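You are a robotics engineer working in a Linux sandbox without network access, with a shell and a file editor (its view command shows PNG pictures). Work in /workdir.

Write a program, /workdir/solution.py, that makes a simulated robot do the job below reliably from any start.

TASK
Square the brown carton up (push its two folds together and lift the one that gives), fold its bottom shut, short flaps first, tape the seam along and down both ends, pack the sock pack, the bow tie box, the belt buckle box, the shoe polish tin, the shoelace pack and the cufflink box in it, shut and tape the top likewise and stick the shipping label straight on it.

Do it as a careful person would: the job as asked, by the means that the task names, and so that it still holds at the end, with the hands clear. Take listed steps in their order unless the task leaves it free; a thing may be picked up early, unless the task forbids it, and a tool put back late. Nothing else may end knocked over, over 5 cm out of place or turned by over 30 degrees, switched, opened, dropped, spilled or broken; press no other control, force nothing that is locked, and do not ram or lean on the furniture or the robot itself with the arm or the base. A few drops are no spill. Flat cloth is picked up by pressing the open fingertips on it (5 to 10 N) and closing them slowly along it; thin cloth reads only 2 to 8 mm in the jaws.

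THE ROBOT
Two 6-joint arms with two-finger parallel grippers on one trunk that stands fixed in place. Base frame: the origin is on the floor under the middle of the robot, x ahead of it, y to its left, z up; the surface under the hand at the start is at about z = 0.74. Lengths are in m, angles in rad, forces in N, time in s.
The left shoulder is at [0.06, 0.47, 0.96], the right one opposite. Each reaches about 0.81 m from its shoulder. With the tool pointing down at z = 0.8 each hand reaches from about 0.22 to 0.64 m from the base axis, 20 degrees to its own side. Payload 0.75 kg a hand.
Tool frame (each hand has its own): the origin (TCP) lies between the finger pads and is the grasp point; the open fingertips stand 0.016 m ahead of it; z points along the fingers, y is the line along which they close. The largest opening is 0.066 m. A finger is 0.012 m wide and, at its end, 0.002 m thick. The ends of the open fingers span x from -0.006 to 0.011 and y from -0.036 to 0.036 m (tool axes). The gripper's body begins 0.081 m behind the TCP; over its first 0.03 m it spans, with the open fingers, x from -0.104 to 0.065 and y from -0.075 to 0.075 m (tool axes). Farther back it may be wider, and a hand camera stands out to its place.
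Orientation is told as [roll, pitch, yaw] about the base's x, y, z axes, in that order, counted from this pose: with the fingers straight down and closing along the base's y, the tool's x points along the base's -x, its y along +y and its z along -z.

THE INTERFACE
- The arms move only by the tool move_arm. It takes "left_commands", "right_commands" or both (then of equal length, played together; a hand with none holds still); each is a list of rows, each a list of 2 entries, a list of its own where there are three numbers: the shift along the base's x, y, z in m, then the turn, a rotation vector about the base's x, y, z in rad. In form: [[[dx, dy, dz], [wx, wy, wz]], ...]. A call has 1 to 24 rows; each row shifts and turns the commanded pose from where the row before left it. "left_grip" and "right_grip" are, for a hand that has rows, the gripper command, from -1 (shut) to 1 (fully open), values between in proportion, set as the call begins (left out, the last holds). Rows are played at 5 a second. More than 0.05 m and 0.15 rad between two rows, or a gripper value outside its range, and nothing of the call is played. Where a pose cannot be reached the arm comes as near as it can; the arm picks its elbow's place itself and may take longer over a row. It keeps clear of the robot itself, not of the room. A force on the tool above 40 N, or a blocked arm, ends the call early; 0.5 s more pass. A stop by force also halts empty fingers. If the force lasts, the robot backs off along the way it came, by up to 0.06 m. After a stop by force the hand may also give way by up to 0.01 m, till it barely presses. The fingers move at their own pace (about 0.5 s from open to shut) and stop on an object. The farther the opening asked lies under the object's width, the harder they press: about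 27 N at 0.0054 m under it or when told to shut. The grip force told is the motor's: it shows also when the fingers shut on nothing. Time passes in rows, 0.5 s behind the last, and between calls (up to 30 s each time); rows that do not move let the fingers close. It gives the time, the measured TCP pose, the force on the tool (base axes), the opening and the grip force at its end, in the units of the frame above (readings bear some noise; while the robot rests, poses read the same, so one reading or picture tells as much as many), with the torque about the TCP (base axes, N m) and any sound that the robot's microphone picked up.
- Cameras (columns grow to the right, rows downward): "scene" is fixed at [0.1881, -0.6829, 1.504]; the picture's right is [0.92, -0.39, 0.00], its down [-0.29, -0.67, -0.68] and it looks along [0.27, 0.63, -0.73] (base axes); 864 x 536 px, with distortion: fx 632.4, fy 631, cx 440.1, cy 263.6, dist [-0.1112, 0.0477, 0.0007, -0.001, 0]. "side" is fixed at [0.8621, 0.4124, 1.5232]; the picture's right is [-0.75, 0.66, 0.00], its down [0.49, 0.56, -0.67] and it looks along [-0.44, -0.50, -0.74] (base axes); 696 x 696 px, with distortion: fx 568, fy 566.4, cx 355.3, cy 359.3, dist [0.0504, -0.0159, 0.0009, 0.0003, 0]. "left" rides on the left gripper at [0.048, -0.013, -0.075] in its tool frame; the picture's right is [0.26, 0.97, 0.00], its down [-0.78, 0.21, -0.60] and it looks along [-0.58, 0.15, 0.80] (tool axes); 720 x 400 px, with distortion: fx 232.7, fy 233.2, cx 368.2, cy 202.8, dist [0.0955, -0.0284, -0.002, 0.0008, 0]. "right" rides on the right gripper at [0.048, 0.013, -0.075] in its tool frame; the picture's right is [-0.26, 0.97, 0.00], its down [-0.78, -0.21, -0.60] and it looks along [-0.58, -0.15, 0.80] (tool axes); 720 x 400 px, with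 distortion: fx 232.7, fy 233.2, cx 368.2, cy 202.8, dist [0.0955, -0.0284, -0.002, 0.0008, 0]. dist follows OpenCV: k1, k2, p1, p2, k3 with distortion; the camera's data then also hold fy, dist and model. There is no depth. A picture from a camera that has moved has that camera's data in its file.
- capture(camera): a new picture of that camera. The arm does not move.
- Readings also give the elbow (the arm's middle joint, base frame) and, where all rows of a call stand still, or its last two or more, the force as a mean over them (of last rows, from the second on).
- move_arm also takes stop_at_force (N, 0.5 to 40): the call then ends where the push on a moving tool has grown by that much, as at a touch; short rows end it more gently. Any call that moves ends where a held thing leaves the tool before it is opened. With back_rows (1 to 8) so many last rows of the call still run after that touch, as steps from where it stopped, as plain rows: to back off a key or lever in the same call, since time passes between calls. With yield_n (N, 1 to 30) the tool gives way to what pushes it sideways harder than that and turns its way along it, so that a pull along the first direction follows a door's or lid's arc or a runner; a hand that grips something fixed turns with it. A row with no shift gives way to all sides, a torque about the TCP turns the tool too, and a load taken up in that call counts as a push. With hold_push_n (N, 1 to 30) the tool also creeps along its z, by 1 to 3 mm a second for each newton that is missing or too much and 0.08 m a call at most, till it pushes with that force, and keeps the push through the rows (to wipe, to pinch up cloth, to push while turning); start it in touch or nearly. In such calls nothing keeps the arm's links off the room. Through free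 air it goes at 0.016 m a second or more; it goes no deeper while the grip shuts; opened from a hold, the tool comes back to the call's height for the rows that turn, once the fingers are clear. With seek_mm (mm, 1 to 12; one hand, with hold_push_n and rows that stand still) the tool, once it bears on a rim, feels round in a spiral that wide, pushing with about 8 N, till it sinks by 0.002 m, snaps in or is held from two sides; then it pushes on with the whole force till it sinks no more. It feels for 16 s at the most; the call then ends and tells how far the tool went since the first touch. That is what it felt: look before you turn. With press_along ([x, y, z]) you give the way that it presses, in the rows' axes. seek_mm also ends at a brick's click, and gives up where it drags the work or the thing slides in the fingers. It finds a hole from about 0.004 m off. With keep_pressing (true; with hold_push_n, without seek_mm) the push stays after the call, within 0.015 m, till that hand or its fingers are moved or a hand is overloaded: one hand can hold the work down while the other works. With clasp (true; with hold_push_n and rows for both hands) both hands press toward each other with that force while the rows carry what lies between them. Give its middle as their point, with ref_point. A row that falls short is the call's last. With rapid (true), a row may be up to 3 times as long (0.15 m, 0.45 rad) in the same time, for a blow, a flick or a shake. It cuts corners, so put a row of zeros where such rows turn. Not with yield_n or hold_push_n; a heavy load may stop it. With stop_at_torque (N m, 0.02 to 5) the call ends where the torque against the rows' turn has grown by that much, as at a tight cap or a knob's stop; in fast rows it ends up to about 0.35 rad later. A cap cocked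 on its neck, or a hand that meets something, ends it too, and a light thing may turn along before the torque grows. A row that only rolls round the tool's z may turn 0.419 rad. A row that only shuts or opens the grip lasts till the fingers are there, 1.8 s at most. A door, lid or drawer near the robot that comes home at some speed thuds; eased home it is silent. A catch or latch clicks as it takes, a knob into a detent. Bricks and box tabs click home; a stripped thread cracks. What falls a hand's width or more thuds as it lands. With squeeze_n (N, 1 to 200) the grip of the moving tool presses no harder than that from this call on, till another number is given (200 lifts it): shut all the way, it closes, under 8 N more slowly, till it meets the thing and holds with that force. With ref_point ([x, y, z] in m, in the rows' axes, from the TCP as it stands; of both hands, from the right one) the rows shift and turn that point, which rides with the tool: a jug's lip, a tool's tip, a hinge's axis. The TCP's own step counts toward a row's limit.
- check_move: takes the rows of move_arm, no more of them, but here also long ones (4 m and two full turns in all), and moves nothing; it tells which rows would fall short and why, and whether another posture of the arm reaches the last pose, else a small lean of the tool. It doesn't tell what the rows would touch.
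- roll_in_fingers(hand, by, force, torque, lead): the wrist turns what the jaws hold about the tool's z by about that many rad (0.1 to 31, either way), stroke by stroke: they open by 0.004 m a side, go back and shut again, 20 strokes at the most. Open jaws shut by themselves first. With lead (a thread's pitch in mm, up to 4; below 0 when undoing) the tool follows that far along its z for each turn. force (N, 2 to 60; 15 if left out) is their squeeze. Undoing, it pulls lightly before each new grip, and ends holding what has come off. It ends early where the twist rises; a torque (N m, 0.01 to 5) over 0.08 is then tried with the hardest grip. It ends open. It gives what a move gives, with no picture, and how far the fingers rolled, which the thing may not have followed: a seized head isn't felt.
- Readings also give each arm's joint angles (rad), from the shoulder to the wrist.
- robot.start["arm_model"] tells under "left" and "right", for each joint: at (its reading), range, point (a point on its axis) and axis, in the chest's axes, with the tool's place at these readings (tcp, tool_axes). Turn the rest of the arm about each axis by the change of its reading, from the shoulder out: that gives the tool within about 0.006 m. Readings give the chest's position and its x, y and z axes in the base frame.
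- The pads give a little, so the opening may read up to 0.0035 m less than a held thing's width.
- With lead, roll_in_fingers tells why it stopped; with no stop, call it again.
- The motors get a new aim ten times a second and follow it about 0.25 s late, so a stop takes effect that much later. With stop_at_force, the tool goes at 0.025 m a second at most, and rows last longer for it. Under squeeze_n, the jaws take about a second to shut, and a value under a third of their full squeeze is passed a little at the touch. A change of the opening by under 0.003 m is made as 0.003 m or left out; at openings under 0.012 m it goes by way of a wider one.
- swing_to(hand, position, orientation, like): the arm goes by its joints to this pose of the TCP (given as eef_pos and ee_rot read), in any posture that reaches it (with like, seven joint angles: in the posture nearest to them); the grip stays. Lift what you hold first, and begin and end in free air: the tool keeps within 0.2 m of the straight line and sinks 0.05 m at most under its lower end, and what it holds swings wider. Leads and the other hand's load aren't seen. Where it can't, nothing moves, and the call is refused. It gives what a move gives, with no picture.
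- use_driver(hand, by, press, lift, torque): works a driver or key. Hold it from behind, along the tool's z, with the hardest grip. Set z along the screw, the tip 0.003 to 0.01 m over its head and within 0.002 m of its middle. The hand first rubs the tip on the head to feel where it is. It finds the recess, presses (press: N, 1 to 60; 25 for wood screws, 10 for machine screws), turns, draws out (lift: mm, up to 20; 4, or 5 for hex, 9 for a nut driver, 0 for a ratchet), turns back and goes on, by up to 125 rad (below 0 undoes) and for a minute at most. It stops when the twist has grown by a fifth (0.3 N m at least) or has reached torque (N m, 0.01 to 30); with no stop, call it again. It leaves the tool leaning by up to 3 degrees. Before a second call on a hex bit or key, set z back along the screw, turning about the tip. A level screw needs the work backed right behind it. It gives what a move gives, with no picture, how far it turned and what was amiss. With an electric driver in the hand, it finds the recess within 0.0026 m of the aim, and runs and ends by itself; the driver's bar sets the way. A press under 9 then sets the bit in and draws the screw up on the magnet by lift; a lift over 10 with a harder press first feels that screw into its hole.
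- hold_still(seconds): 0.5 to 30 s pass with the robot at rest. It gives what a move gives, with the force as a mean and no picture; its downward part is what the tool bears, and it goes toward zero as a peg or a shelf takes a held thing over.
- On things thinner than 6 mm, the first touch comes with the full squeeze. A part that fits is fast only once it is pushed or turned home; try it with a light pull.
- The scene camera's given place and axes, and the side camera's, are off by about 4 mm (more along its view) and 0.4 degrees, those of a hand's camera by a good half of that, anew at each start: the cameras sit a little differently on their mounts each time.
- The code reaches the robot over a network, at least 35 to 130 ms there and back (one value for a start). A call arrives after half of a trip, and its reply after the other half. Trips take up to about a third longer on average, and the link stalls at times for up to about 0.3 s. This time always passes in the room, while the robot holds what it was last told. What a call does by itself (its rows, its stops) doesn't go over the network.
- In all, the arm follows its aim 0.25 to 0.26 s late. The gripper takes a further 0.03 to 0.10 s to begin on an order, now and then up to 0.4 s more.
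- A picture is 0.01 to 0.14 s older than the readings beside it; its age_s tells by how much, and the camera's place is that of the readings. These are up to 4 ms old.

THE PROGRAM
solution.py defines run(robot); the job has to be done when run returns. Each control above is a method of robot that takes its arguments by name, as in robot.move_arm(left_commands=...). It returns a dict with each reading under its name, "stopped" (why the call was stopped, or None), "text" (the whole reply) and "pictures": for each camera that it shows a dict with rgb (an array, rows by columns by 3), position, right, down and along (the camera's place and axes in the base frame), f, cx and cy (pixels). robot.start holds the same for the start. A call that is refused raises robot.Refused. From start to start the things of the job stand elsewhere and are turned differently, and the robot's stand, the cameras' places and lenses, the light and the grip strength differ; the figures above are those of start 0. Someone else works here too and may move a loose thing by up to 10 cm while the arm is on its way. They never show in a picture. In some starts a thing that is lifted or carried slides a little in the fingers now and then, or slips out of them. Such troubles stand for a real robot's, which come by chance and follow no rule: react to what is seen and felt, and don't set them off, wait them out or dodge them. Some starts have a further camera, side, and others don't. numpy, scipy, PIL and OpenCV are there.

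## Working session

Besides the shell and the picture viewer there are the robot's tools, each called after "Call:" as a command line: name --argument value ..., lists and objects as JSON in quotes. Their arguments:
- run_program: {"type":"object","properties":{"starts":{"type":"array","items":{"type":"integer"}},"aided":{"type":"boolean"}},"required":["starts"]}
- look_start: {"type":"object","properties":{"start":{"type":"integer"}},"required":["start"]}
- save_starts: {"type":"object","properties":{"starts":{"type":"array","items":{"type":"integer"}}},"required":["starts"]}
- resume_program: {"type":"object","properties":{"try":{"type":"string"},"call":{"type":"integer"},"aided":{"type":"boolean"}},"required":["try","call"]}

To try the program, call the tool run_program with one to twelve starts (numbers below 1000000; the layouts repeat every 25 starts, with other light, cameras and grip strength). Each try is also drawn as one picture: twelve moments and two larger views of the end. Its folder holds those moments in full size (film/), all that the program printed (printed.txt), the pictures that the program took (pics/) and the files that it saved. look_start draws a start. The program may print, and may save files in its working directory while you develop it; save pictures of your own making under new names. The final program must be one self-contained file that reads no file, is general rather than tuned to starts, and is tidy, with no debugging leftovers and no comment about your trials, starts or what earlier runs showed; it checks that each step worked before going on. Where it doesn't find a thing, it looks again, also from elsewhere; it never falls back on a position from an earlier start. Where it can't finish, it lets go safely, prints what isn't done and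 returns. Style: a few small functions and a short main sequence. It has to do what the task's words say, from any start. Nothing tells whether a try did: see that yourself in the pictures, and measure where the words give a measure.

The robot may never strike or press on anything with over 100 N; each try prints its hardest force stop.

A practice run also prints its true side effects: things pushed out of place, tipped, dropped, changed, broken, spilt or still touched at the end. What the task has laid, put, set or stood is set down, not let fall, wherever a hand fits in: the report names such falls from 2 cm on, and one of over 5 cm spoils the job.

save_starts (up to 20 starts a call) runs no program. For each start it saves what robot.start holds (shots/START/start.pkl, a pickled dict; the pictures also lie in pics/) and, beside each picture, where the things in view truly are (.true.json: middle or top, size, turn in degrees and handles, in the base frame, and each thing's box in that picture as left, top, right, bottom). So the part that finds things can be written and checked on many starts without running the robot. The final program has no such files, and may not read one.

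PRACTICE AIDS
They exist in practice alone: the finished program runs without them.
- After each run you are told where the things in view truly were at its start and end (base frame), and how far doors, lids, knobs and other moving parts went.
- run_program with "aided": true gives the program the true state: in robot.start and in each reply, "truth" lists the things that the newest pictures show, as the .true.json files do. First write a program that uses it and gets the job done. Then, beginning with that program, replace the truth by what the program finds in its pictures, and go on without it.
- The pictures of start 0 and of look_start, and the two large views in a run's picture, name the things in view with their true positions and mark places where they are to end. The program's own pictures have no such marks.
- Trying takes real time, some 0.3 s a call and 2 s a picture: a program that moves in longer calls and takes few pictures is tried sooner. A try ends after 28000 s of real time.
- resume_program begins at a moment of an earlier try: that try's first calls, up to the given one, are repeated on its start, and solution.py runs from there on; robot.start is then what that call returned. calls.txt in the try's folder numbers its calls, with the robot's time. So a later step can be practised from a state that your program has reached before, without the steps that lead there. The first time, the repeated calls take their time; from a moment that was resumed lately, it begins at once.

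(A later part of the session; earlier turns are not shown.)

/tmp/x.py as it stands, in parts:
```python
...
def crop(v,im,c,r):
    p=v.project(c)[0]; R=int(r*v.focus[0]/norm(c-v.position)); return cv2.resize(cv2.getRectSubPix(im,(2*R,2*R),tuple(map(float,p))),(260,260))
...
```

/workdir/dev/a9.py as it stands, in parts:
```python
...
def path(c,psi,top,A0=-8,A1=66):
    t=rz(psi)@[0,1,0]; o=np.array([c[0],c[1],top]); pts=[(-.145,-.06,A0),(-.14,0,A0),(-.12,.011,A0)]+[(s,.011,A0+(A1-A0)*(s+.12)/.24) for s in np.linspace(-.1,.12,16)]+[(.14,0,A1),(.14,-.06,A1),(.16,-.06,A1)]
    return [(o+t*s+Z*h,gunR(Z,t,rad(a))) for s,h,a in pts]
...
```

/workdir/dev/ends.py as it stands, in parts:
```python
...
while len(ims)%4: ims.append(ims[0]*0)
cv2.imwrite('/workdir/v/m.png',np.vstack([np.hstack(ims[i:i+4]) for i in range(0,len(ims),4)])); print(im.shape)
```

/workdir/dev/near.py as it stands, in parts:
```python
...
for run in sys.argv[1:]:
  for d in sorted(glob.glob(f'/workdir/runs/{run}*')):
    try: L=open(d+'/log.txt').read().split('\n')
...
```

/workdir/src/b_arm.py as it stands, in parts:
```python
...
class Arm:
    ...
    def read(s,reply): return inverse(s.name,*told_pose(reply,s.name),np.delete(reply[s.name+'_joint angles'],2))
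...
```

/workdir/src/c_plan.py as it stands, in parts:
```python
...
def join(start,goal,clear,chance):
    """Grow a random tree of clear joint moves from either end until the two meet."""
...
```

```bash
cd /workdir; cat src/g_goods.py; cat src/z_main.py
```

```text
SECTION='Handling the goods'
LEAN=rad(24); LEANS=rad([24,12,36,48])
def opening(width): return float(min(1,2*width/0.066-1))
def back_off(pose,far): return pose[0]-pose[1][:,2]*far,pose[1]
def grasp(good,foot,K,lean):
    """Hand pose that holds a good by its upper half; foot is the middle of its underside, K its axes."""
    M=K@ry(-lean)@DOWN; return foot+K@Z*(good.size[2]-0.007)-M@[0.001,0,0.009],M
def grasp_pose(good,spin,lean): foot,K=good.frame(); return grasp(good,foot,K@rz(spin),lean)
def gape(good,spin):
    """The gripper command that clears a good; one that is grasped askew turns as the fingers close."""
    skew=0 if good.round else abs(wrap(spin,np.pi/2)); return opening(good.size[1]/np.cos(skew)+0.022*np.tan(skew)+0.016)
def grasp_room(arm,good,spin,lean,stacked): return room_for(arm,grasp_pose(good,spin,lean),stacked,gape(good,spin))
def grasps(arm,good,leans,stacked):
    """Room, spin and lean of the grasps of a good, the roomiest first."""
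    spins=np.arange(0,6.28,np.pi/6 if good.round else np.pi/2 if good.size[0]<0.055 else np.pi); most=(0.06-good.size[1])*20
    return sorted([(grasp_room(arm,good,spin+skew,lean,stacked)-0.005*abs(lean-LEAN)-0.006*abs(skew),spin+skew,lean)
                   for lean in leans for spin in spins for skew in np.array([0,-0.5,0.5,-1,1])*most],reverse=True)
def best_room(arm,good,leans,stacked): return grasps(arm,good,leans,stacked)[0][0]
def slide(rig,arm,start,goal,solids):
    """Press the shut fingertips on the top of something and draw it along; tells whether the arm could do that."""
    stacked=stack(solids); choices=[]
    for lean,roll in rad([(10,80),(20,80),(30,80),(38,80),(30,45),(40,45)]):
        for M in [rz(heading)@ry(-lean)@DOWN@rz(side*roll) for heading in np.arange(0,6.28,np.pi/8) for side in (1,-1)]:
            ends=[poke(point,Z,M) for point in (start,goal)]; choices.append((min(room_for(arm,pose,stacked,-1) for pose in ends)-0.012*abs(lean-0.45),ends))
    for room,(first,last) in sorted(choices,key=lambda choice:-choice[0]):
        if room<-0.006: break
        try: q=posture(arm,[raised(arm,first,0.05),first,last,raised(arm,last,0.05)])
        except Unreachable: continue
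        travel(rig,arm,q,solids,-1); rig.steer(**{arm.name:[up(first,0.02),up(first,0.006)]}); points=np.linspace(first[0],last[0],2+int(norm(goal-start)/0.025))
        rig.servo(**{arm.name:[((point,first[1]),2*(k>1)*unit(goal-start)-5*Z,Z) for k,point in enumerate([points[0],*points,points[-1]])]})
        arm.relax(); rig.go(**{arm.name:[up(last,0.01),raised(arm,last,0.05)]})
        return True
    return False
def free_up(job,arm,good,leans):
    """Slide a good the shortest free way to where it can be grasped; tells whether there is one."""
    solids=job.around(good); stacked=stack(solids); top=good.top(); ways=[rz(heading)@X for heading in np.arange(0,6.28,np.pi/8)]
    front,back=min(job.edge+0.04,top[0]),max(job.edge+0.4,top[0])
    for far in np.arange(0.015,0.25,0.015):
        ways=[way for way in ways if front<(top+way*far)[0]<back and footing(good.at(good.place+way*far).solids()[0],solids)>0.004]
        for room,*way in sorted([(best_room(arm,good.at(good.place+way*far),leans,stacked),*way) for way in ways],reverse=True):
            if room<0.004: break
            for hand in job.rig.arms.values():
                if slide(job.rig,hand,top,top+np.array(way)*far,solids): good.place=good.place+np.array(way)*far; job.park(job.rig.right); return True
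    return False
def way_down(arm,pose,stacked,grip):
    """From where the hand's camera sees what lies at a grasp down to it: along the fingers, or else more steeply."""
    starts=[back_off(pose,0.09),raised(arm,back_off(pose,0.045),0.045),raised(arm,pose,0.09)]
    return [max(starts,key=lambda start:min(room_for(arm,start,stacked,grip),0.006)),raised(arm,pose,0.03),pose]
def grasp_way(arm,good,spin,lean,stacked):
    """Down on to a good and up with it."""
    pose=grasp_pose(good,spin,lean); return way_down(arm,pose,stacked,gape(good,spin))+[raised(arm,pose,0.07)]
def roomy_posture(arm,way,stacked,grip):
    """The first joints for a way along which the arm keeps off the solids and its wrist off its stops, or None."""
    def fits(path): return np.abs(path[:,[3,5]]).max()<2.85 and min(gaps(body(arm,q,grip),stacked).min() for q in path)>-0.004
    with contextlib.suppress(Unreachable): return posture(arm,way,fits)
def plan_grasp(job,arm,good,leans):
    stacked=stack(job.around(good))
    for room,spin,lean in grasps(arm,good,leans,stacked):
        if room<-0.003: break
        q=roomy_posture(arm,grasp_way(arm,good,spin,lean,stacked),stacked,gape(good,spin))
        if q is not None: return q,spin,lean
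def holding(rig,arm,good): return arm.grip<0 and abs(rig.width(arm)+0.002-good.size[1])<0.009
def take(job,arm,good,leans):
    """Pick a good up from the table; returns the lean of the grasp, or None if other things leave no room for it."""
    rig=job.rig
    for _ in range(8):
        plan=plan_grasp(job,arm,good,leans)
        if not plan:
            if arm is rig.right or not (free_up(job,arm,good,leans) or pass_over(job,good,leans)): return None
            job.look_for(good,arm); continue
        q,spin,lean=plan; heading=good.place[2]; wide=gape(good,spin); travel(rig,arm,q,job.around(),wide); moved=job.look_for(good,arm)
        turned=0 if good.round else wrap(good.place[2]-heading,np.pi/2 if good.size[0]<0.055 else np.pi); spin+=heading+turned-good.place[2]
        way=grasp_way(arm,good,spin,lean,stack(job.around(good)))
        if moved>0.012 or abs(turned)>0.2: continue
        travel(rig,arm,q,job.around())
        if not arm.can_track(way[1:]): continue
        rig.steer(**{arm.name:way[1:2]}); rig.settle(arm); rig.steer(**{arm.name:[up(way[2],0.014),way[2]]})
        if rig.at(arm)[0][2]<way[2][0][2]+0.006:
            rig.settle(arm); rig.grip(arm,opening(good.size[1]+0.004))
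            if good.has_tipped(rig.grip(arm,-1)+0.002):
                way=grasp_way(arm,good,spin,lean,stack(job.around(good))); rig.grip(arm,gape(good,0)); rig.go(**{arm.name:way[2]}); rig.grip(arm,-1)
        arm.relax()
        if holding(rig,arm,good) and rig.go(**{arm.name:way[3]}) and holding(rig,arm,good):
            arm.held=np.array([[*ry(lean)@[x*(good.size[0]/2-0.015),0,good.size[2]/2-0.007]+Z*0.009,0.026] for x in (-1,0,1)]); job.carried=arm,good,way; return lean
        rig.grip(arm,wide); rig.go(**{arm.name:way[0]}); job.look_for(good,arm)
    raise Trouble(f'the {good.name} could not be picked up')
def set_down(job,arm,good,way):
    """Bring the held good down a way, let it go and come back; tells whether it was held to the end."""
    rig=job.rig; travel(rig,arm,way,job.around(good))
    if holding(rig,arm,good): rig.steer(**{arm.name:way[1:]})
    held=holding(rig,arm,good)
    if held and rig.at(arm)[0][2]>way[-1][0][2]+0.02: raise Trouble(f'the {good.name} does not come down')
    arm.let_go(); job.carried=None; arm.relax(); rig.grip(arm,opening(good.size[1]+0.014))
    rig.go(0.02,**{arm.name:[pose for pose in way[::-1] if pose[0][2]>arm.pose()[0][2]+0.005] or way[0]}); return held
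def put_back(job):
    """Set the carried good down where it was taken from."""
    arm,good,way=job.carried; set_down(job,arm,good,way[:3])
def area(place,low,high): middle,_,half=block([*low,0],[*high,0.1]); return spot(place)+rz(place[2])@middle,rz(place[2]),half
def free_places(job,good,zone):
    """The good as it would lie at the places outside a zone where it has room and leaves room for the fingers at the others,
    with that room; the tops of goods that are packed later count as the least roomy."""
    fingers=[area(other.place,[-0.015,-other.size[1]/2-0.012],[0.015,other.size[1]/2+0.012]) for other in job.goods if other is not good and not other.round]
    solids=job.around(good,job.box)+zone+fingers; base=shoulder('left')[:2]
    def turned(xy,level): return [good.at(np.r_[xy,np.arctan2(*(xy-base)[::-1])+turn],level) for turn in rad([0,-25,25,-50,50,-80,80])]
    grid=np.mgrid[job.edge+0.035:job.edge+0.4:0.012,-0.1:0.5:0.012].reshape(2,-1).T; grid=grid[norm(grid-base)>0.27]
    for xy in grid[gaps(np.array([[*spot(xy,0.003),good.size[1]/2+0.006] for xy in grid]),stack(solids)).min(1)>0]:
        for there in turned(xy,0):
            room=footing(there.solids()[0],solids)
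            if room>0.004: yield there,room
    for other in job.goods[job.goods.index(good)+1:]:
        for there in turned(other.place[:2],other.size[2]):
            if footing(there.solids()[0],job.around(good,other,job.box)+zone)>0.004: yield there,-0.002
def when_packing(job,*but):
    """What will stand on the table while the goods are packed, as stacked solids."""
    box=Carton(BENCH,True,True); box.flaps[::2]=-19; return stack(job.around(job.box,*but)+box.boards())
def free_place(job,arm,good,zone,lean):
    """The good at the best of those places, near by and easily grasped again, or None."""
    now=stack(job.around(good)); later=when_packing(job,good) if zone else now; zone=zone or job.box.boards()
    places=[(min(room,grasp_room(arm,there,0,lean,now),grasp_room(arm,there,0,LEAN,later))-0.02*norm(there.place[:2]-good.place[:2]),there) for there,room in free_places(job,good,zone)]
    for room,there in sorted(places,key=lambda entry:-entry[0])[:80]:
        if room>-0.014 and all(roomy_posture(arm,grasp_way(arm,there,0,*case),case[1],gape(good,0)) is not None for case in ((lean,now),(LEAN,later))): return there
def move_to(job,arm,good,there,lean):
    way=grasp_way(arm,there.at(there.place,there.level+0.001),0,lean,stack(job.around(good)))
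    if set_down(job,arm,good,way[:3]): good.place,good.level=there.place,there.level
    job.look_for(good,arm); job.park(arm)
def put_aside(job,good,zone):
    """Move a good out of a zone, or at least to where it can be grasped better; tells whether there was room to pick it up."""
    arm=job.rig.left; lean=take(job,arm,good,LEANS)
    if lean is None: return False
    there=free_place(job,arm,good,zone,lean) or lean!=LEAN and free_place(job,arm,good,[],lean)
    if not there: raise Trouble(f'there is no room to put the {good.name} aside')
    move_to(job,arm,good,there,lean); return True
def pass_over(job,good,leans):
    """Have the right hand bring a far good to where the left one can grasp it; tells whether it could."""
    left,right=job.rig.left,job.rig.right; solids=job.around(good); stacked=stack(solids); places=np.mgrid[job.edge+0.045:0.55:0.02,-0.15:0.2:0.02,0.4:1.3:0.4].reshape(3,-1).T
    if norm(good.top()-shoulder('left'))<0.66: return False
    if not plan_grasp(job,right,good,LEANS) and free_up(job,right,good,LEANS): job.look_for(good,right)
    plan=plan_grasp(job,right,good,LEANS)
    for there in map(good.at,places[np.argsort(-places[:,1])] if plan else ()):
        if footing(there.solids()[0],solids)>0.008 and grasp_room(right,there,0,plan[2],stacked)>0.003 and best_room(left,there,leans,stacked)>0.003:
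            job.park(left); lean=take(job,right,good,[plan[2]])
            if lean is not None: move_to(job,right,good,there,lean)
            return lean is not None
    return False
def make_way(job,good,zone):
    """Put a neighbour of a hemmed-in good further off."""
    away=np.arctan2(*(good.place[:2]-shoulder('left')[:2])[::-1]); zone=zone+[area([*good.place[:2],away],[-0.16,-0.08],[0.07,0.08])]
    near=sorted([other for other in job.goods if other is not good and footing(other.solids()[0],zone[-1:])<0],key=lambda other:norm(other.place[:2]-good.place[:2]))
    if not any(put_aside(job,other,zone) for other in near): raise Trouble(f'there is no room to grasp the {good.name}')
def clear(job,zone):
    """Put aside the goods that lie in a zone or where the carton is worked on, and if possible those that it would hide."""
    left=job.rig.left; zone=zone+[area(BENCH,[-0.11,-0.145],[0.11,0.145]),area(LYING,[-0.155,-0.14],[0.075,0.14])]
    later=when_packing(job,*job.goods)
    for _ in range(16):
        inside=[good for good in job.goods if footing(good.solids()[0],zone)<0]
        inside.sort(key=lambda good:-min(best_room(left,good,[LEAN],stack(job.around(good))),0.003)-0.001*good.size[0])
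        if not inside: break
        if not any(put_aside(job,good,zone) for good in inside): make_way(job,inside[0],zone)
    else: raise Trouble('the goods could not be put out of the way')
    for good in job.goods:
        if good.place[1]<0.12 and best_room(left,good,[LEAN],later)<-0.002: put_aside(job,good,zone)
def stow_way(job,good):
    """The way down on to a good's stack in the middle of the carton, where the short flaps do not sweep."""
    arm=job.rig.left; box=job.box; level=stack_level(job,good); K=rz(box.place[2]); tilted=K@ry(-good.row*good.tilt)@rz(-np.pi/2); edge=spot(box.place,level)+K@X*good.row*(0.036-good.size[1]/2)
    pose=grasp(good,edge+tilted@Y*good.row*good.size[1]/2,tilted,LEAN); top=box.rim()+FLAP+0.02-level
    return [raised(arm,pose,top),raised(arm,pose,top/2),up(pose,0.025),up(pose,0.002)]
def is_packed(job,good):
    """Whether the left hand's camera, looking down into the carton, finds the good's paint there."""
    rig=job.rig; box=job.box; inside=stack([area(box.place,[-SHORT/2,-LONG/2],[SHORT/2,LONG/2])]); level=stack_level(job,good)+good.size[2]
    for view in look(rig,rig.left,spot(box.place,level),[(0.05,0,0.25,0)],job.around()):
        if any(gaps(np.array([[*spot(xy,0.01),0]]),inside)[0,0]<0 for xy in view.blobs(good.paint,level,good.patch[2],0.012)): return True
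    return False
def stack_level(job,good): return 0.009+sum(other.size[2] for other in job.packed if other.row==good.row)
def stow(job,good):
    arm=job.rig.left
    if stack_level(job,good)+good.size[2]>TALL: good.row*=-1
    for _ in range(7):
        if take(job,arm,good,[LEAN]) is None:
            zone=[area(job.box.place,[-0.11,-0.145],[0.11,0.145])]
            if not put_aside(job,good,zone): make_way(job,good,zone)
            continue
        travel(job.rig,arm,stow_way(job,good),job.around(good)); job.box_moved()
        if set_down(job,arm,good,stow_way(job,good)) or is_packed(job,good): return
        job.look_for(good,arm)
    raise Trouble(f'the {good.name} could not be packed')
def pack(job):
    while job.goods:
        if not is_set_up(job.box): job.look_at_box(6,40); set_up(job)
        stow(job,job.goods[0]); job.packed.append(job.goods.pop(0))
    job.look_at_box(6,60)
SECTION='The job'
STEPS=[('find the things',survey),('square the carton',square),('stand it bottom up',stand_up),('spread the bottom flaps',set_up),('fold the bottom shut',shut_flaps),('tape the bottom',tape),
       ('lay it down',lay_down),('stand it top up',stand_up),('spread the top flaps',set_up),('pack the goods',pack),('fold the top shut',shut_flaps),('tape the top',tape),
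       ('stick the label on',stick_label)]
def withdraw(job):
    """Lift the hands, put back whatever they hold, and take them away from the table."""
    rig=job.rig
    for arm in rig.arms.values():
        if rig.width(arm)<0.012: arm.let_go(); rig.grip(arm,max(arm.grip,-0.5))
        lift_off(rig,arm)
    if job.carried: put_back(job)
    job.park(rig.left)
    if len(rig.right.held): put_gun(job)
    job.park(rig.right)
def do(job,step):
    """Do a step; if it meets trouble, take the hands away, look afresh and try it again."""
    for _ in range(3):
        try: return step(job)
        except (Trouble,job.rig.robot.Refused):
            withdraw(job)
            if job.box: job.look_at_box(10,30)
    step(job)
def run(robot):
    job=Job(robot)
    for done,(_,step) in enumerate(STEPS):
        try: do(job,step)
        except Exception as trouble: print(f'Stopped because {trouble}. Not done:',', '.join(name for name,_ in STEPS[done:])); break
    with contextlib.suppress(Trouble,robot.Refused): withdraw(job)
```

```bash
cd /workdir; python3 - <<'E'
import glob,os
for k in (213,214,208):
    d=f'runs/096_start{k}'
    L=open(d+'/calls.txt').read().split('\n')
    print(k,len(L),[f.split('/')[-1] for f in sorted(glob.glob(d+'/film/*'))])
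    ps=sorted(glob.glob(d+'/pics/*.png'),key=lambda f:int(os.path.basename(f).split('_')[0]))
    print(len(ps),' '.join(os.path.basename(p)[:-4].split('_')[0] for p in ps if 'scene' in p))
E
head -8 runs/096_start213/calls.txt; ls runs/096_start213/pics | head -20
```

```text
213 1805 ['00_0s.png', '01_1224s.png', '02_1857s.png', '03_2031s.png', '04_2402s.png', '05_2659s.png', '06_2822s.png', '07_2973s.png', '08_3144s.png', '09_3315s.png', '10_3373s.png', '11_3519s.png']
392 000 001 010 054 101 116 125 142 149 164 192 210 216 260 265 289 292 331 340 380 385 419 425 454 464 471 479 557 572 573 590 626 631 654 656 693 698 710 723 738 750 774 799 813 815 852 864 875 886 897 908 919 930 941 959 965 980 993 1007 1019 1031 1043 1047 1059 1080 1087 1125 1130 1166 1169 1196 1199 1226 1229 1256 1266 1272 1288 1303 1307 1334 1337 1364 1367 1394 1403 1409 1427 1442 1446 1473 1476 1503 1506 1533 1542 1548 1564 1579 1585 1614 1624 1630 1640 1714 1729 1730 1745 1756 1836 1842
214 1464 ['00_0s.png', '01_287s.png', '02_939s.png', '03_1311s.png', '04_1501s.png', '05_1802s.png', '06_1905s.png', '07_2154s.png', '08_2329s.png', '09_2481s.png', '10_2811s.png', '11_2832s.png']
287 000 001 010 053 097 118 126 144 164 172 198 203 230 248 253 297 302 328 331 368 377 417 422 456 470 476 485 562 577 578 594 629 634 661 664 698 704 719 731 743 755 758 771 783 797 809 824 836 850 858 873 894 901 940 945 978 988 994 1004 1080 1095 1096 1132 1137 1146 1221 1236 1237 1277 1287 1292 1302 1377 1392 1393 1407 1418 1498 1504
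208 1290 ['00_0s.png', '01_260s.png', '02_683s.png', '03_1137s.png', '04_1398s.png', '05_1688s.png', '06_1810s.png', '07_1898s.png', '08_2052s.png', '09_2154s.png', '10_2344s.png', '11_2528s.png']
248 000 001 010 054 098 122 130 152 160 178 186 214 219 263 287 310 333 349 372 388 393 435 440 467 470 510 519 559 564 597 611 617 628 702 717 718 735 770 775 801 804 841 846 860 873 885 897 910 932 939 950 962 973 985 995 1016 1023 1062 1067 1100 1110 1116 1125 1197 1212 1213 1229 1245 1327 1333
1 0.1 s capture
2 0.3 s capture
3 0.5 s capture
4 1.4 s swing_to
5 6.6 s move_arm
6 7.5 s swing_to
7 12.7 s move_arm
8 12.8 s capture
000_left.json
000_left.png
000_right.json
000_right.png
000_scene.json
000_scene.png
000_side.json
000_side.png
001_scene.json
001_scene.png
002_left.json
002_left.png
003_right.json
003_right.png
010_scene.json
010_scene.png
012_right.json
012_right.png
015_right.json
015_right.png
```

View /workdir/runs/096_start213/film.png

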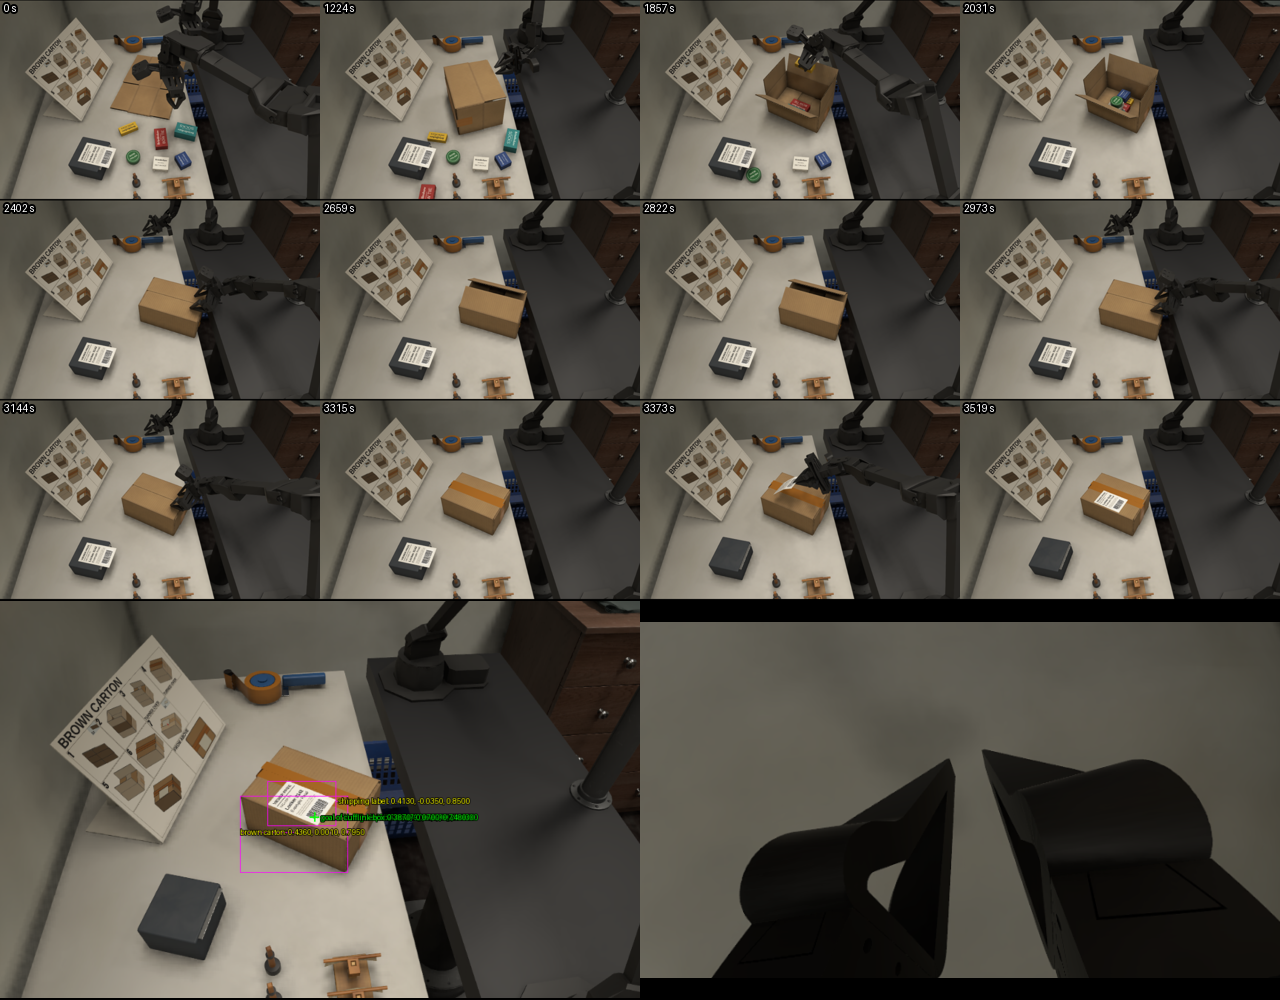

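```bash
cd /workdir; cat > dev/pm.py <<'E'
"""pm RUN A B cam cols w [x0 y0 x1 y1]: montage of a run's pictures"""
import sys,glob,os,cv2,numpy as np
run,a,b,cam,cols,w=sys.argv[1],int(sys.argv[2]),int(sys.argv[3]),sys.argv[4],int(sys.argv[5]),int(sys.argv[6]); crop=list(map(int,sys.argv[7:11]))
d=sorted(glob.glob(f'/workdir/runs/{run}*'))[-1]; ims=[]
for f in sorted(glob.glob(d+'/pics/*.png'),key=lambda f:int(os.path.basename(f).split('_')[0])):
    n,name=os.path.basename(f)[:-4].split('_')
    if a<=int(n)<=b and name in cam.split(','):
        im=cv2.imread(f)
        if crop: im=im[crop[1]:crop[3],crop[0]:crop[2]]
        h=ims[0].shape[0] if ims else int(w*im.shape[0]/im.shape[1]); im=cv2.resize((255*(im/255.)**0.8).astype(np.uint8),(w,h),interpolation=cv2.INTER_AREA); cv2.putText(im,n+name[0],(4,16),0,0.55,(0,255,255),2); ims.append(im)
while len(ims)%cols: ims.append(ims[0]*0)
cv2.imwrite('/workdir/v/m.png',np.vstack([np.hstack(ims[i:i+cols]) for i in range(0,len(ims),cols)])); print(len(ims))
E
python3 dev/pm.py 096_start213 1080 1650 scene 6 270 300 100 620 400
```

```text
42
```

View /workdir/v/m.png

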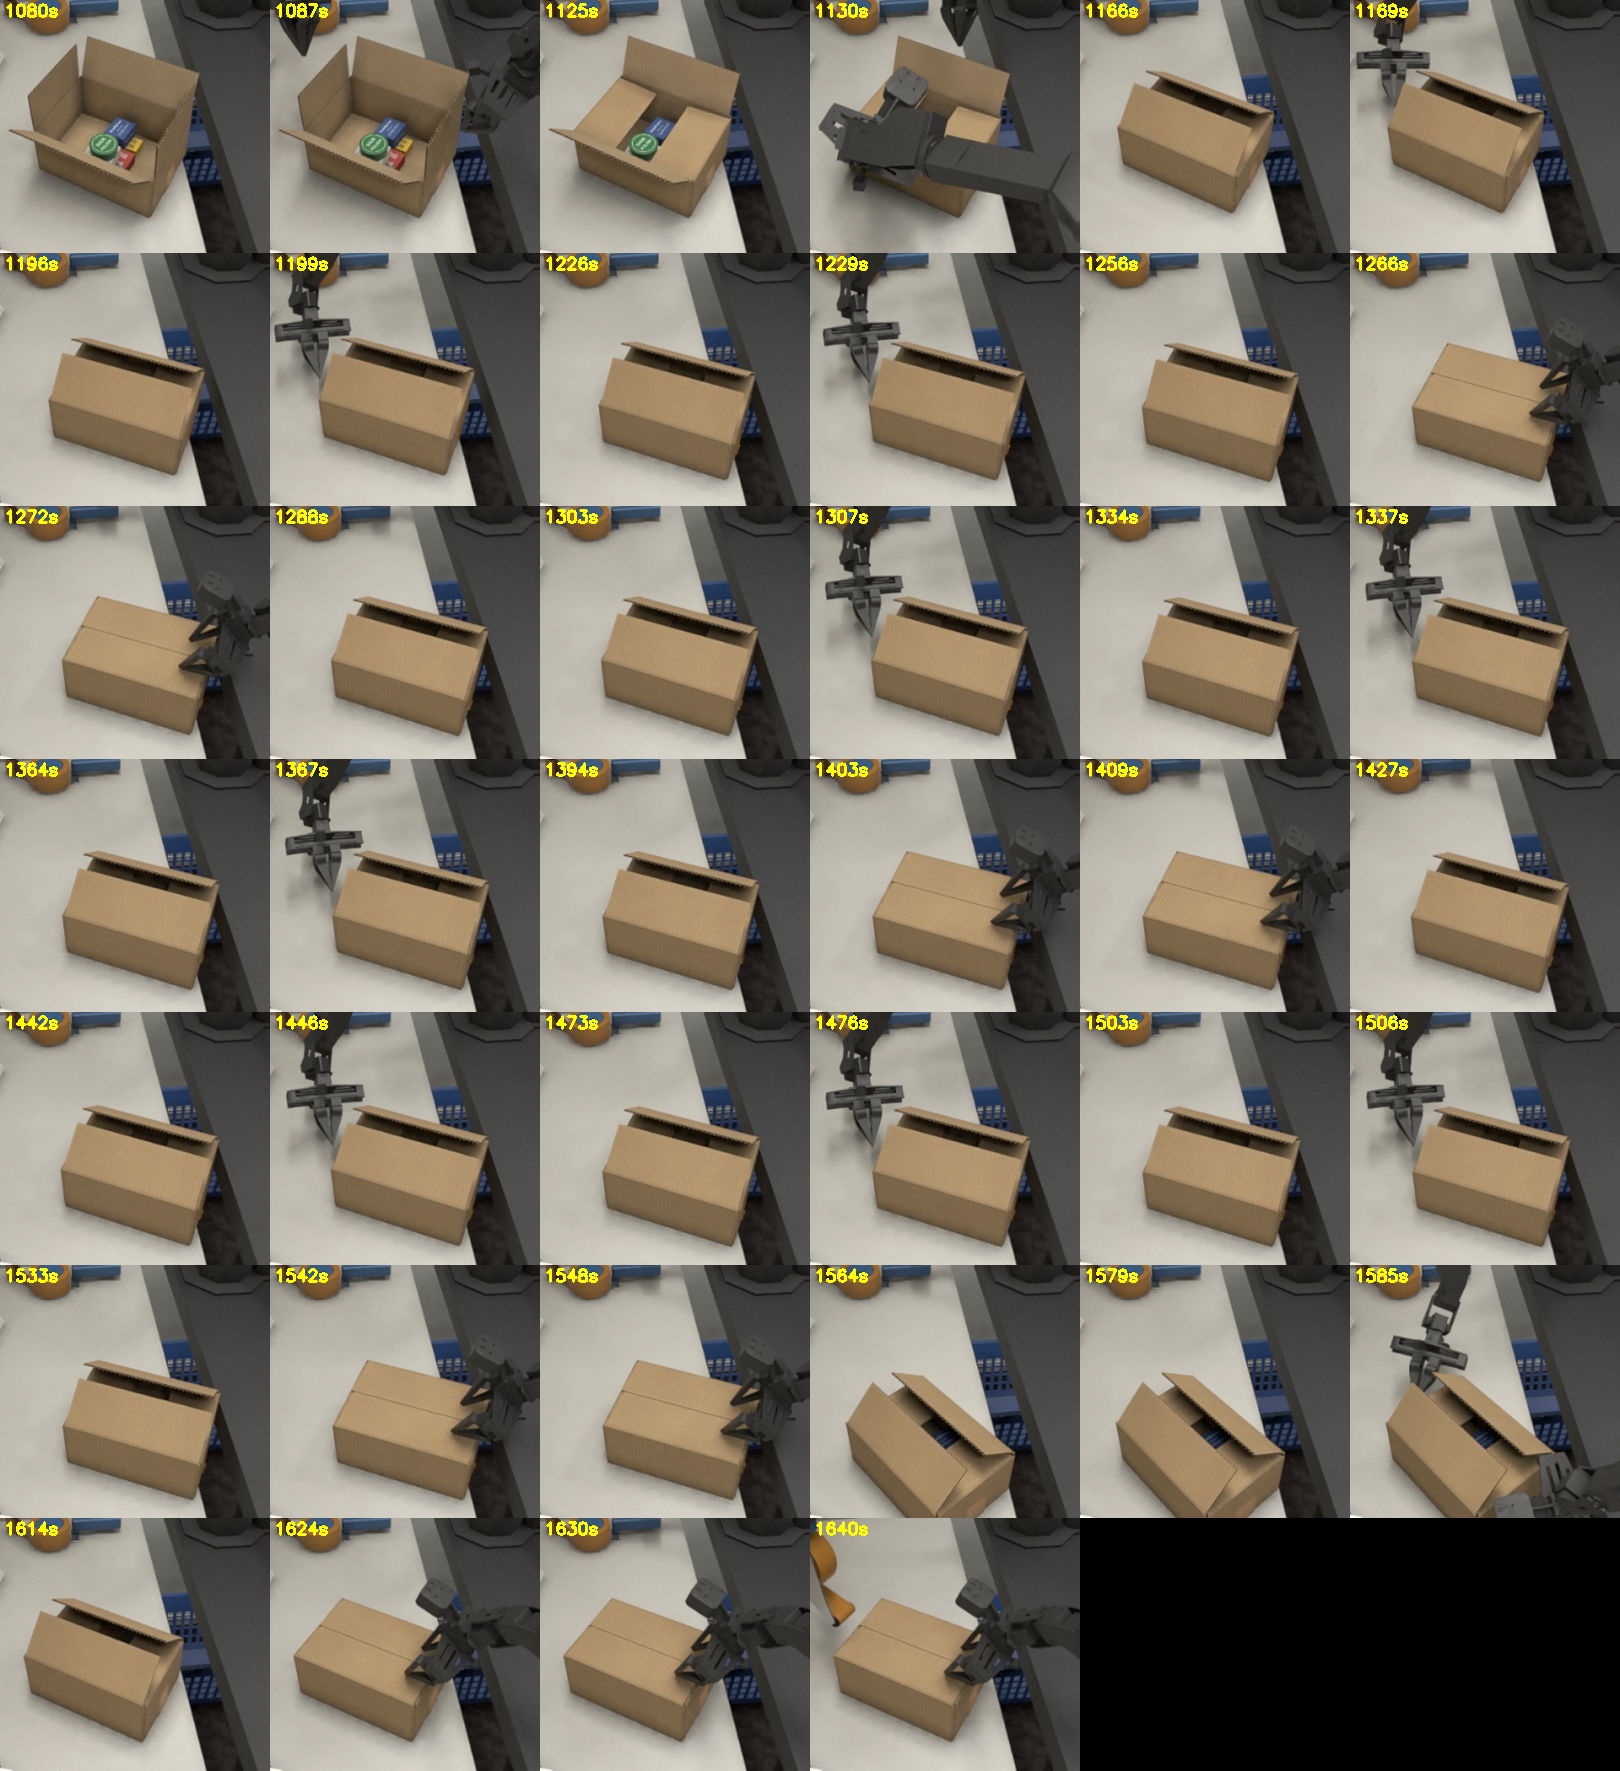

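```bash
cd /workdir; cat src/i_flaps.py
```

```text
SECTION='Folding the flaps'
NOTE='The force (N) that a fingertip needs to bend a flap.'
CREASE={'long':5.5,'short':4.0}
def on_flap(box,out,angle,M,face=1):
    """Fingertip pose on the flap of the wall that faces `out`, on its outer or inner face, and the way to push it."""
    tilt=rad(angle); normal=face*(np.sin(tilt)*Z+np.cos(tilt)*out); hinge=out*[SHORT+BOARD,LONG+BOARD,0]/2-Z*0.004*abs(out[1])
    point=hinge+np.interp(angle,[0,90,130],[0.064,0.052,0.045])*(np.cos(tilt)*Z-np.sin(tilt)*out)+normal*BOARD/2
    return box.at(*poke(point,normal,M)),-rz(box.place[2])@normal
def flap_step(box,kind,hand,angle,effort=0):
    """Pose and push of one hand while both bend a pair of flaps."""
    def by_angle(*values): return np.interp(angle,[0,90,160],values)
    if kind=='long': M=attitude(170,-0.7,-0.42) if hand=='left' else attitude(-10,0.55,0.3)
    else: M=attitude(90,0,-by_angle(0.45,0.25,-0.06)) if hand=='left' else attitude(-90,by_angle(0.45,0.1,0),by_angle(0.3,0.25,-0.04))
    pose,way=on_flap(box,-SIDE[hand]*(X if kind=='long' else Y),angle,M); return pose,way*effort*CREASE[kind]
def fold(job,kind,deepest):
    """Bend a pair of flaps from their rest to an angle or till one jams, a hand on each, and let them spring back."""
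    rig=job.rig; box=job.box; pair={'left':2,'right':0} if kind=='long' else {'left':1,'right':3}; n=max(round((deepest-box.flaps[list(pair.values())].min())/10),2); angles={}
    def way(hand,*ends): return [flap_step(box,kind,hand,angle)[0] for angle in np.linspace(*ends)]
    for hand,arm in rig.arms.items():
        rest=min(box.flaps[pair[hand]],deepest-30); angles[hand]=np.r_[rest+np.array([-25 if kind=='long' else -35,-18,-11,-4,4]),np.linspace(rest+12,deepest,n)]
        poses=way(hand,angles[hand][0],deepest,12); travel(rig,arm,[raised(arm,poses[0],0.05)]+poses,job.around(),1 if (hand,kind)==('left','short') else -1)
    job.check_box()
    for k,effort in enumerate([0,0,0,0,0.35,0.7]+[1]*(n-1)):
        steps={hand:flap_step(box,kind,hand,angles[hand][k],effort) for hand in SIDE}
        if not rig.servo(**{hand:[step] for hand,step in steps.items()}): break
        if any((pose[0]-rig.at(rig.arms[hand])[0])@push>0.018*CREASE[kind] for hand,(pose,push) in steps.items()): break
    rig.wait(4); rig.left.relax(); rig.right.relax(); back={}
    for hand,arm in rig.arms.items():
        reached=angles[hand][k]; box.flaps[pair[hand]]=max(0.58*reached,box.flaps[pair[hand]]); poses=way(hand,reached-12,reached*0.5-7,5); back[hand]=poses+[raised(arm,poses[-1],0.06)]
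    rig.go(0.012,**back)
def flap_pinch(box,angle,lift=0):
    """The right hand's pose that pinches the nearer long flap from above."""
    bent=ry(rad(angle)); return box.at(bent@Z*(0.055+lift)-X*(SHORT+BOARD)/2,bent@attitude(-90,0,0.35))
def carry_and_spread(job):
    """Carry the open carton by a flap to where both hands can work on it, bend its long flaps outward, and draw the
    far one sideways as far as the carton is out of square."""
    rig=job.rig; left,right=rig.left,rig.right; box=job.box; there=Carton(BENCH,True,box.sealed); near,far=box.flaps[::2]; shift=BENCH-box.place; shift[2]=wrap(shift[2],np.pi)
    way=[flap_pinch(box,near,0.06),flap_pinch(box,near)]+[up(flap_pinch(Carton(box.place+shift*part,True,box.sealed),near),0.012) for part in np.linspace(0,1,7)]+[flap_pinch(there,near)]
    travel(rig,right,way+[flap_pinch(there,-40)],job.around(),0)
    if job.box_moved(): return
    rig.go(right=way[1]); rig.settle(right)
    if rig.grip(right,-1)>0.0008:
        rig.go(0.012,right=way[2:]); rig.settle(right); box.place=BENCH.copy()
        def inside(angle,drawn=0):
            (p,M),push=on_flap(box,X,angle,attitude(-90,-0.3,-0.5),-1); return (p+rz(BENCH[2])@Y*SHORT*np.cos(box.corner)*(drawn-0.5),M),push
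        travel(rig,left,[raised(left,inside(far+35)[0],0.05)]+[inside(angle)[0] for angle in (far+35,0,-40)],job.around(),-1); rig.go(0.012,left=[inside(far+35)[0],inside(far+15)[0]])
        steps=list(zip([*np.linspace(near,-40,6),-40],[*np.linspace(far,-40,6),-40],[0,2,3.2,3.7,4.1,4.5,4.5],[0,0,0.2,0.5,0.8,1,1.2]))
        rig.servo(left=[(inside(angle,drawn)[0],inside(angle)[1]*force) for _,angle,force,drawn in steps],right=[(flap_pinch(box,angle),-inside(0)[1]*force) for angle,_,force,_ in steps])
        left.relax(); right.relax(); rig.go(left=[inside(angle,1)[0] for angle in (-30,-20,0,15)],right=[flap_pinch(box,angle) for angle in (-32,-25,-21,-21)]); box.flaps[::2]=-18
    rig.grip(right,0); rig.go(left=raised(left,left.pose(),0.05),right=back_off(right.pose(),0.07))
def is_set_up(box): return on_bench(box) and box.flaps[::2].max()<-7
def set_up(job):
    box=job.box; clear(job,[])
    for askew in rad([5,6,7,8]):
        carry_and_spread(job); job.look_at_box(6,20)
        if is_set_up(box) and abs(box.corner-np.pi/2)<askew: return
    raise Trouble('the carton could not be set up for folding')
def shut_flaps(job):
    """Fold the short flaps, so far that they stay flat, and then the long ones."""
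    box=job.box
    for flat in (80,70,55,55):
        if box.flaps[::2].max()<38:
            if not is_set_up(box): set_up(job)
            if box.flaps[1::2].min()<80: fold(job,'short',160); job.look_at_box(6,80)
            if box.flaps[1::2].min()<flat or not on_bench(box,0.03): continue
        else: bring_back(job)
        fold(job,'long',90); job.look_at_box(4,60)
        if box.flaps[::2].min()>38: return
        box.flaps[1::2]=np.minimum(box.flaps[1::2],64)
    raise Trouble('the flaps would not fold shut')
```

```bash
cd /workdir; cat src/h_square.py
```

```text
SECTION='Squaring the carton and turning it'
NOTE='Where both hands can work on the upright carton, where it is stood up, and where it is laid down.'
BENCH=np.array([0.383,-0.076,rad(56.5)]); STOOD=np.array([0.385,-0.15,rad(5)]); LYING=np.array([0.43,-0.08,rad(10)])
def wedge_pose(place,y=0.208,z=-0.001):
    """The shut left hand's pose with its tips at the flat carton's left fold."""
    K=rz(place[2]); M=K@rx(rad(-27))@DOWN; return spot(place)+K@[0,y,z]-M@[0.002,0,0.016],M
def right_fold(angle): return np.array([0,-0.035-SHORT*np.cos(rad(angle)),SHORT*np.sin(rad(angle))])
def crook_pose(place,angle,back=0,lift=0):
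    """The open right hand's pose with its outer fingertip at the right fold, when the walls have opened by some degrees."""
    K=rz(place[2]); M=K@rx(rad(np.interp(angle,[100,135],[8,18])))@DOWN
    return spot(place,lift+0.001-0.004*min(angle/60,1))+K@(right_fold(angle)-Y*back)-M@[0.002,-0.033,0.016],M
def opened(box,corner=np.pi/2):
    """The lying carton as it is when its walls have turned to another angle."""
    return Carton(box.place+rz(box.place[2])@Y*SHORT/2*(np.cos(box.corner)-np.cos(corner)),corner=corner)
def stand_way(box,spin,turn):
    """The right hand's way on to the upper flap of the lying carton, and with it to where it is stood up, turning it that far on the way."""
    half=SHORT/2+BOARD; hinge=np.array([-TALL/2,-np.cos(box.corner)*SHORT/2,half-BOARD/2]); way=[]
    for part in np.linspace(0,1,19):
        tilt=part*turn; place=box.place+(STOOD-box.place)*min(1,2*part); K=rz(place[2])@ry(tilt); F=K@ry(rad(20)*np.sin(tilt)**2*min(1,9*(1-part)))
        middle=spot(place,half*np.cos(tilt)+(box.rim()-TALL/2)*np.sin(tilt)+0.008*turn*min(10*part,10*(1-part),1)); way.append((middle+K@hinge+F@[-0.05,-0.01,0],F@ry(rad(10)*max(1-2*tilt,0))@tool(rz(spin)@X,-Z)))
    return [back_off(way[0],0.065)]+way+[back_off(way[-1],0.065)]*(not turn)
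def plan_stand(arm,box,margin,turn=np.pi/2):
    """Such a way that leaves the wrist and the forearm some margin, its first joints and the carton at its end, or None."""
    def fits(path): return np.abs(path[:,4]).min()>0.1+12*margin and np.abs(path[:,[3,5]]).max()<3.02-12*margin and min(own_room(body(arm,q,0)) for q in path[:12])>margin
    for spin in rad([20,12,4,-4,28,-12,-20]):
        way=stand_way(box,spin,turn)
        with contextlib.suppress(Unreachable): return way,posture(arm,way,fits),Carton(STOOD,turn>0,box.sealed,box.corner)
def can_square(job,place,margin):
    """Whether both hands can work at the folds of the flat carton at a place, and its walls have room to be overbent."""
    fixed=job.around(job.box,*job.goods); left,right=job.rig.left,job.rig.right
    poses=[(left,wedge_pose(place,0.217,0.006),0.556),(right,crook_pose(place,0,0.012,0.008),0.565),(right,crook_pose(place,135),0.565)]
    if place[0]<0.35+margin or any(norm(p-M[:,2]*WRIST-shoulder(arm.name))>far-margin for arm,(p,M),far in poses): return False
    if footing(area(place,[-0.14,-0.195],[0.14,0.275]),fixed)<margin or any(room_for(arm,pose,stack(fixed),SIDE[arm.name])<margin/2-0.002 for arm,pose,_ in poses): return False
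    return any(plan_stand(right,opened(Carton(place,corner=FLAT)),0.005+0.5*margin,turn) for turn in (np.pi/2,0))
def squaring_place(job,place):
    """The flat carton's place if it can be squared there, or else the nearest one where it can."""
    if can_square(job,place,0): return place
    shifts=np.mgrid[-0.2:0.11:0.01,-0.1:0.25:0.01,-0.6:0.61:0.05].reshape(3,-1).T
    for shift in shifts[np.argsort(norm(shifts*[1,1,0.15]))]:
        if can_square(job,place+shift,0.012): return place+shift
    raise Trouble('there is no room to square the carton')
def make_room(job):
    """Put the goods out of the way and draw the flat carton to where it can be squared."""
    box=job.box; here=opened(box,0).place; goal=squaring_place(job,here); zone=[area(place,[-0.145,-0.205],[0.145,0.215]) for place in np.linspace(here,goal,4)]
    zone+=[area(goal,[-0.145,0],[0.145,0.25]),area(goal,[-0.04,0],[0.04,0.285])]
    clear(job,zone+[area(STOOD,[-0.11,-0.14],[0.11,0.14])])
    for _ in range(8):
        here=opened(box,0).place; pulls=[[spot(place,0.011)+rz(place[2])@Y*0.135*end for place in (here,goal)] for end in (1,-1)]
        start,end=max(pulls,key=lambda pull:norm(pull[1]-pull[0])+5*(pull[1]-pull[0])@(pull[0]-spot(here,0.011))*(norm(pull[1]-pull[0])>0.012))
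        if norm(end-start)<0.02 and can_square(job,here,0): return
        if not slide(job.rig,job.rig.right,start,end,job.around(box)): break
        box.place[:2]+=(end-start)[:2]/2; job.look_at_box(0.1+20*(box.corner>rad(5)),0.1,['right'])
    raise Trouble('the flat carton could not be drawn into reach')
def bring_to_folds(job,place,angle,poke_height):
    rig=job.rig; left,right=rig.left,rig.right; near={'left':wedge_pose(place,0.217,0.006),'right':crook_pose(place,angle,0.012,poke_height+0.001)}
    travel(rig,left,[raised(left,near['left'],0.08),near['left']],job.around(),-1)
    travel(rig,right,[raised(right,near['right'],0.06),near['right']]+[crook_pose(place,each) for each in np.linspace(angle,135,10)],job.around(),1)
    if job.box_moved(): return False
    rig.go(**near); rig.settle(left,right,within=0.001); rig.go(0.005,left=wedge_pose(place),right=crook_pose(place,angle,0,poke_height-0.001)); left.way[:]=0
    return True
def lift_fold(rig,place,steps,lift=0):
    """Follow the right fold through some angles, pushing it at the left one; returns how far apart the fingertips have come."""
    left,right=rig.left,rig.right
    for force,angle in steps:
        right.push=force*rz(place[2])@unit(0.205*Y-right_fold(angle)); left.push=-0.9*right.push*[1,1,0]-4*Z
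        if not rig.go(0.01,left=[wedge_pose(place)]*3,right=crook_pose(place,angle,0,lift)): return np.inf
    (p,M),(p_right,M_right)=rig.at(left),rig.at(right); return norm(p+M@TIP-p_right-M_right@[0.002,-0.033,0.016])
def gives(rig,place,poke_height):
    """Push the two folds together ever harder and lift the right one; tells whether the walls part, or else lowers it again."""
    flat=lift_fold(rig,place,[(8,1)],poke_height-0.005)
    if 0.404<flat<np.inf and lift_fold(rig,place,[(10,5),(14,9),(17,13),(20,17),(17,22)],poke_height-0.004)<flat-0.004: return True
    lift_fold(rig,place,[(8,12),(4,3)],poke_height-0.005); return False
def push_open(job,poke_height):
    """Open the walls, follow the right fold up and over, and bend the walls so far that they spring back square."""
    rig=job.rig; left,right=rig.left,rig.right; place=opened(job.box,0).place; K=rz(place[2]); start=np.degrees(job.box.corner)*(job.box.corner>rad(15))
    def arc(*angles): return [crook_pose(place,angle) for angle in angles]
    if not bring_to_folds(job,place,start,poke_height): return
    if (start or gives(rig,place,poke_height)) and lift_fold(rig,place,[step for step in ((10,35),(6,50),(4,65),(3,74)) if step[1]>start])<np.inf:
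        right.push=K@[0,6,-11]; rig.go(0.01,right=arc(*[max(start,77)]*3)); left.relax()
        rig.go(left=[up(wedge_pose(place),0.002),wedge_pose(place,0.255,0.1),raised(left,wedge_pose(place,0.33,0.17),0)]); job.park(left)
        for push,angles in (([0,3,-12],(84,90)),([0,2,-5],(100,110,115)),([0,2,-5],(125,135))): right.push=K@push; rig.go(0.01,right=arc(*angles))
        rig.wait(20); rig.go(0.01,right=arc(130,120,110,100,90)); job.box=opened(job.box)
    left.relax(); right.relax(); p,M=right.pose(); rig.go(0.01,right=[(p,M),(p+K@[0,-0.04,0.05],M)]); lift_off(rig,left)
def square(job):
    for poke_height in (0.01,0.012,0.009,0.014,0.011,0.008,0.013):
        if job.box.corner<rad(30): make_room(job)
        push_open(job,poke_height); job.look_at_box(90,1,or_else=[opened(job.box,corner) for corner in (FLAT,0.8)])
        if job.box.corner>rad(80): return
    raise Trouble('the carton would not open')
def swing_up(job):
    """Pinch the upper flap of the lying carton and swing it upright, or failing that draw it to where that can be done."""
    rig=job.rig; right=rig.right; lying=job.box
    plan=plan_stand(right,lying,0.012) or plan_stand(right,lying,0.004) or plan_stand(right,lying,0.008,0) or plan_stand(right,lying,0,0)
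    if not plan: raise Unreachable('the lying carton is out of reach')
    way,q,then=plan; travel(rig,right,q,job.around(),0); job.check_box(); rig.go(right=way[1]); rig.settle(right)
    if rig.grip(right,-1)>0.0008: rig.go(right=way[2:20]); rig.settle(right,within=0.003); job.box=then
    rig.grip(right,0); rig.steer(right=[raised(right,back_off(right.pose(),far),0) for far in (0.04,0.07)]); job.look_at_box(8,20,or_else=[lying]*(job.box is then))
def stand_up(job):
    for _ in range(5):
        if not job.box.upright: swing_up(job)
    if not job.box.upright: raise Trouble('the carton could not be stood up')
def clasp_step(hand,slants,state,gap=0,force=0):
    """Pose, push and normal of a shut hand whose tip presses on an end wall; its slant is lean, dip and roll in degrees.
    The state is the point midway between the two tips, the carton's heading and how far the hands have rolled with it."""
    K=rz(state[3]); normal=-SIDE[hand]*K@Y; lean,dip,roll=rad(slants[hand]); z=-normal*np.cos(lean)+np.sin(lean)*K@ry(dip+state[4])@X
    return poke(state[:3]+normal*(LONG/2+BOARD+gap),normal,tool(z,np.cross(normal,z))@rz(roll)),-normal*force,normal
def clasp(job,way,least,**slants):
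    """Take the carton through some states between fingertips on its end walls, if at least so many hands can follow."""
    rig=job.rig; steps=[(way[0],0,3)]+[(state,0,6) for state in way]; starts={}
    for hand,arm in rig.arms.items():
        with contextlib.suppress(Unreachable): starts[hand]=posture(arm,[clasp_step(hand,slants,*step)[0] for step in [(way[0],0.035),*steps]])
    if len(starts)<least: raise Unreachable("the carton's end walls are out of reach")
    for hand,q in starts.items(): travel(rig,rig.arms[hand],q,job.around(),-1)
    job.check_box(); rig.steer(**{hand:[clasp_step(hand,slants,way[0],gap)[0] for gap in (0.02,0.008,0.004)] for hand in starts})
    rig.servo(**{hand:[clasp_step(hand,slants,*step)[:2+(hand=='right')] for step in steps] for hand in starts})
    rig.left.relax(); rig.right.relax(); rig.go(0.01,**{hand:clasp_step(hand,slants,way[-1],0.035)[0] for hand in starts})
def on_bench(box,within=0.024): return norm((box.place-BENCH)*[1,1,0.15])<within
def bring_back(job,fit=lambda box:True):
    """Slide the carton back to the bench if it has left it or does not stand fit for a purpose."""
    for _ in range(3):
        if on_bench(job.box,0.032) and fit(job.box): return
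        clasp(job,[np.r_[spot(place,job.box.rim()-0.045),place[2],0] for place in np.linspace(job.box.place,BENCH,6)],1,left=(64,90,115),right=(62,35,65))
        job.box.place=BENCH.copy(); job.look_at_box()
def swing_down(job):
    """Lift the carton near one long wall, so that it swings on to the other, and set it down."""
    box=job.box; start=np.r_[box.at(np.array([-0.048,0,-0.06]))[0],box.place[2],0]; lifted=start+[0,0,0.05,0,0.25]
    arc=[np.r_[spot(LYING,0.188*np.cos(angle))+rz(LYING[2])@X*(0.188*np.sin(angle)-0.13),LYING[2],0.8] for angle in rad([19,26,33,40,45])]
    clasp(job,[*np.linspace(start,lifted,4),*np.linspace(lifted,arc[0]+[-0.02,0,0.022,0,0],7)[1:],*arc],2,left=(54,65,115),right=(45,35,65))
    job.box=Carton(LYING,sealed=True); job.look_at_box(1,20,or_else=[box])
def lay_down(job):
    for _ in range(3):
        if job.box.upright: bring_back(job); swing_down(job)
    if job.box.upright: raise Trouble('the carton could not be turned over')
```

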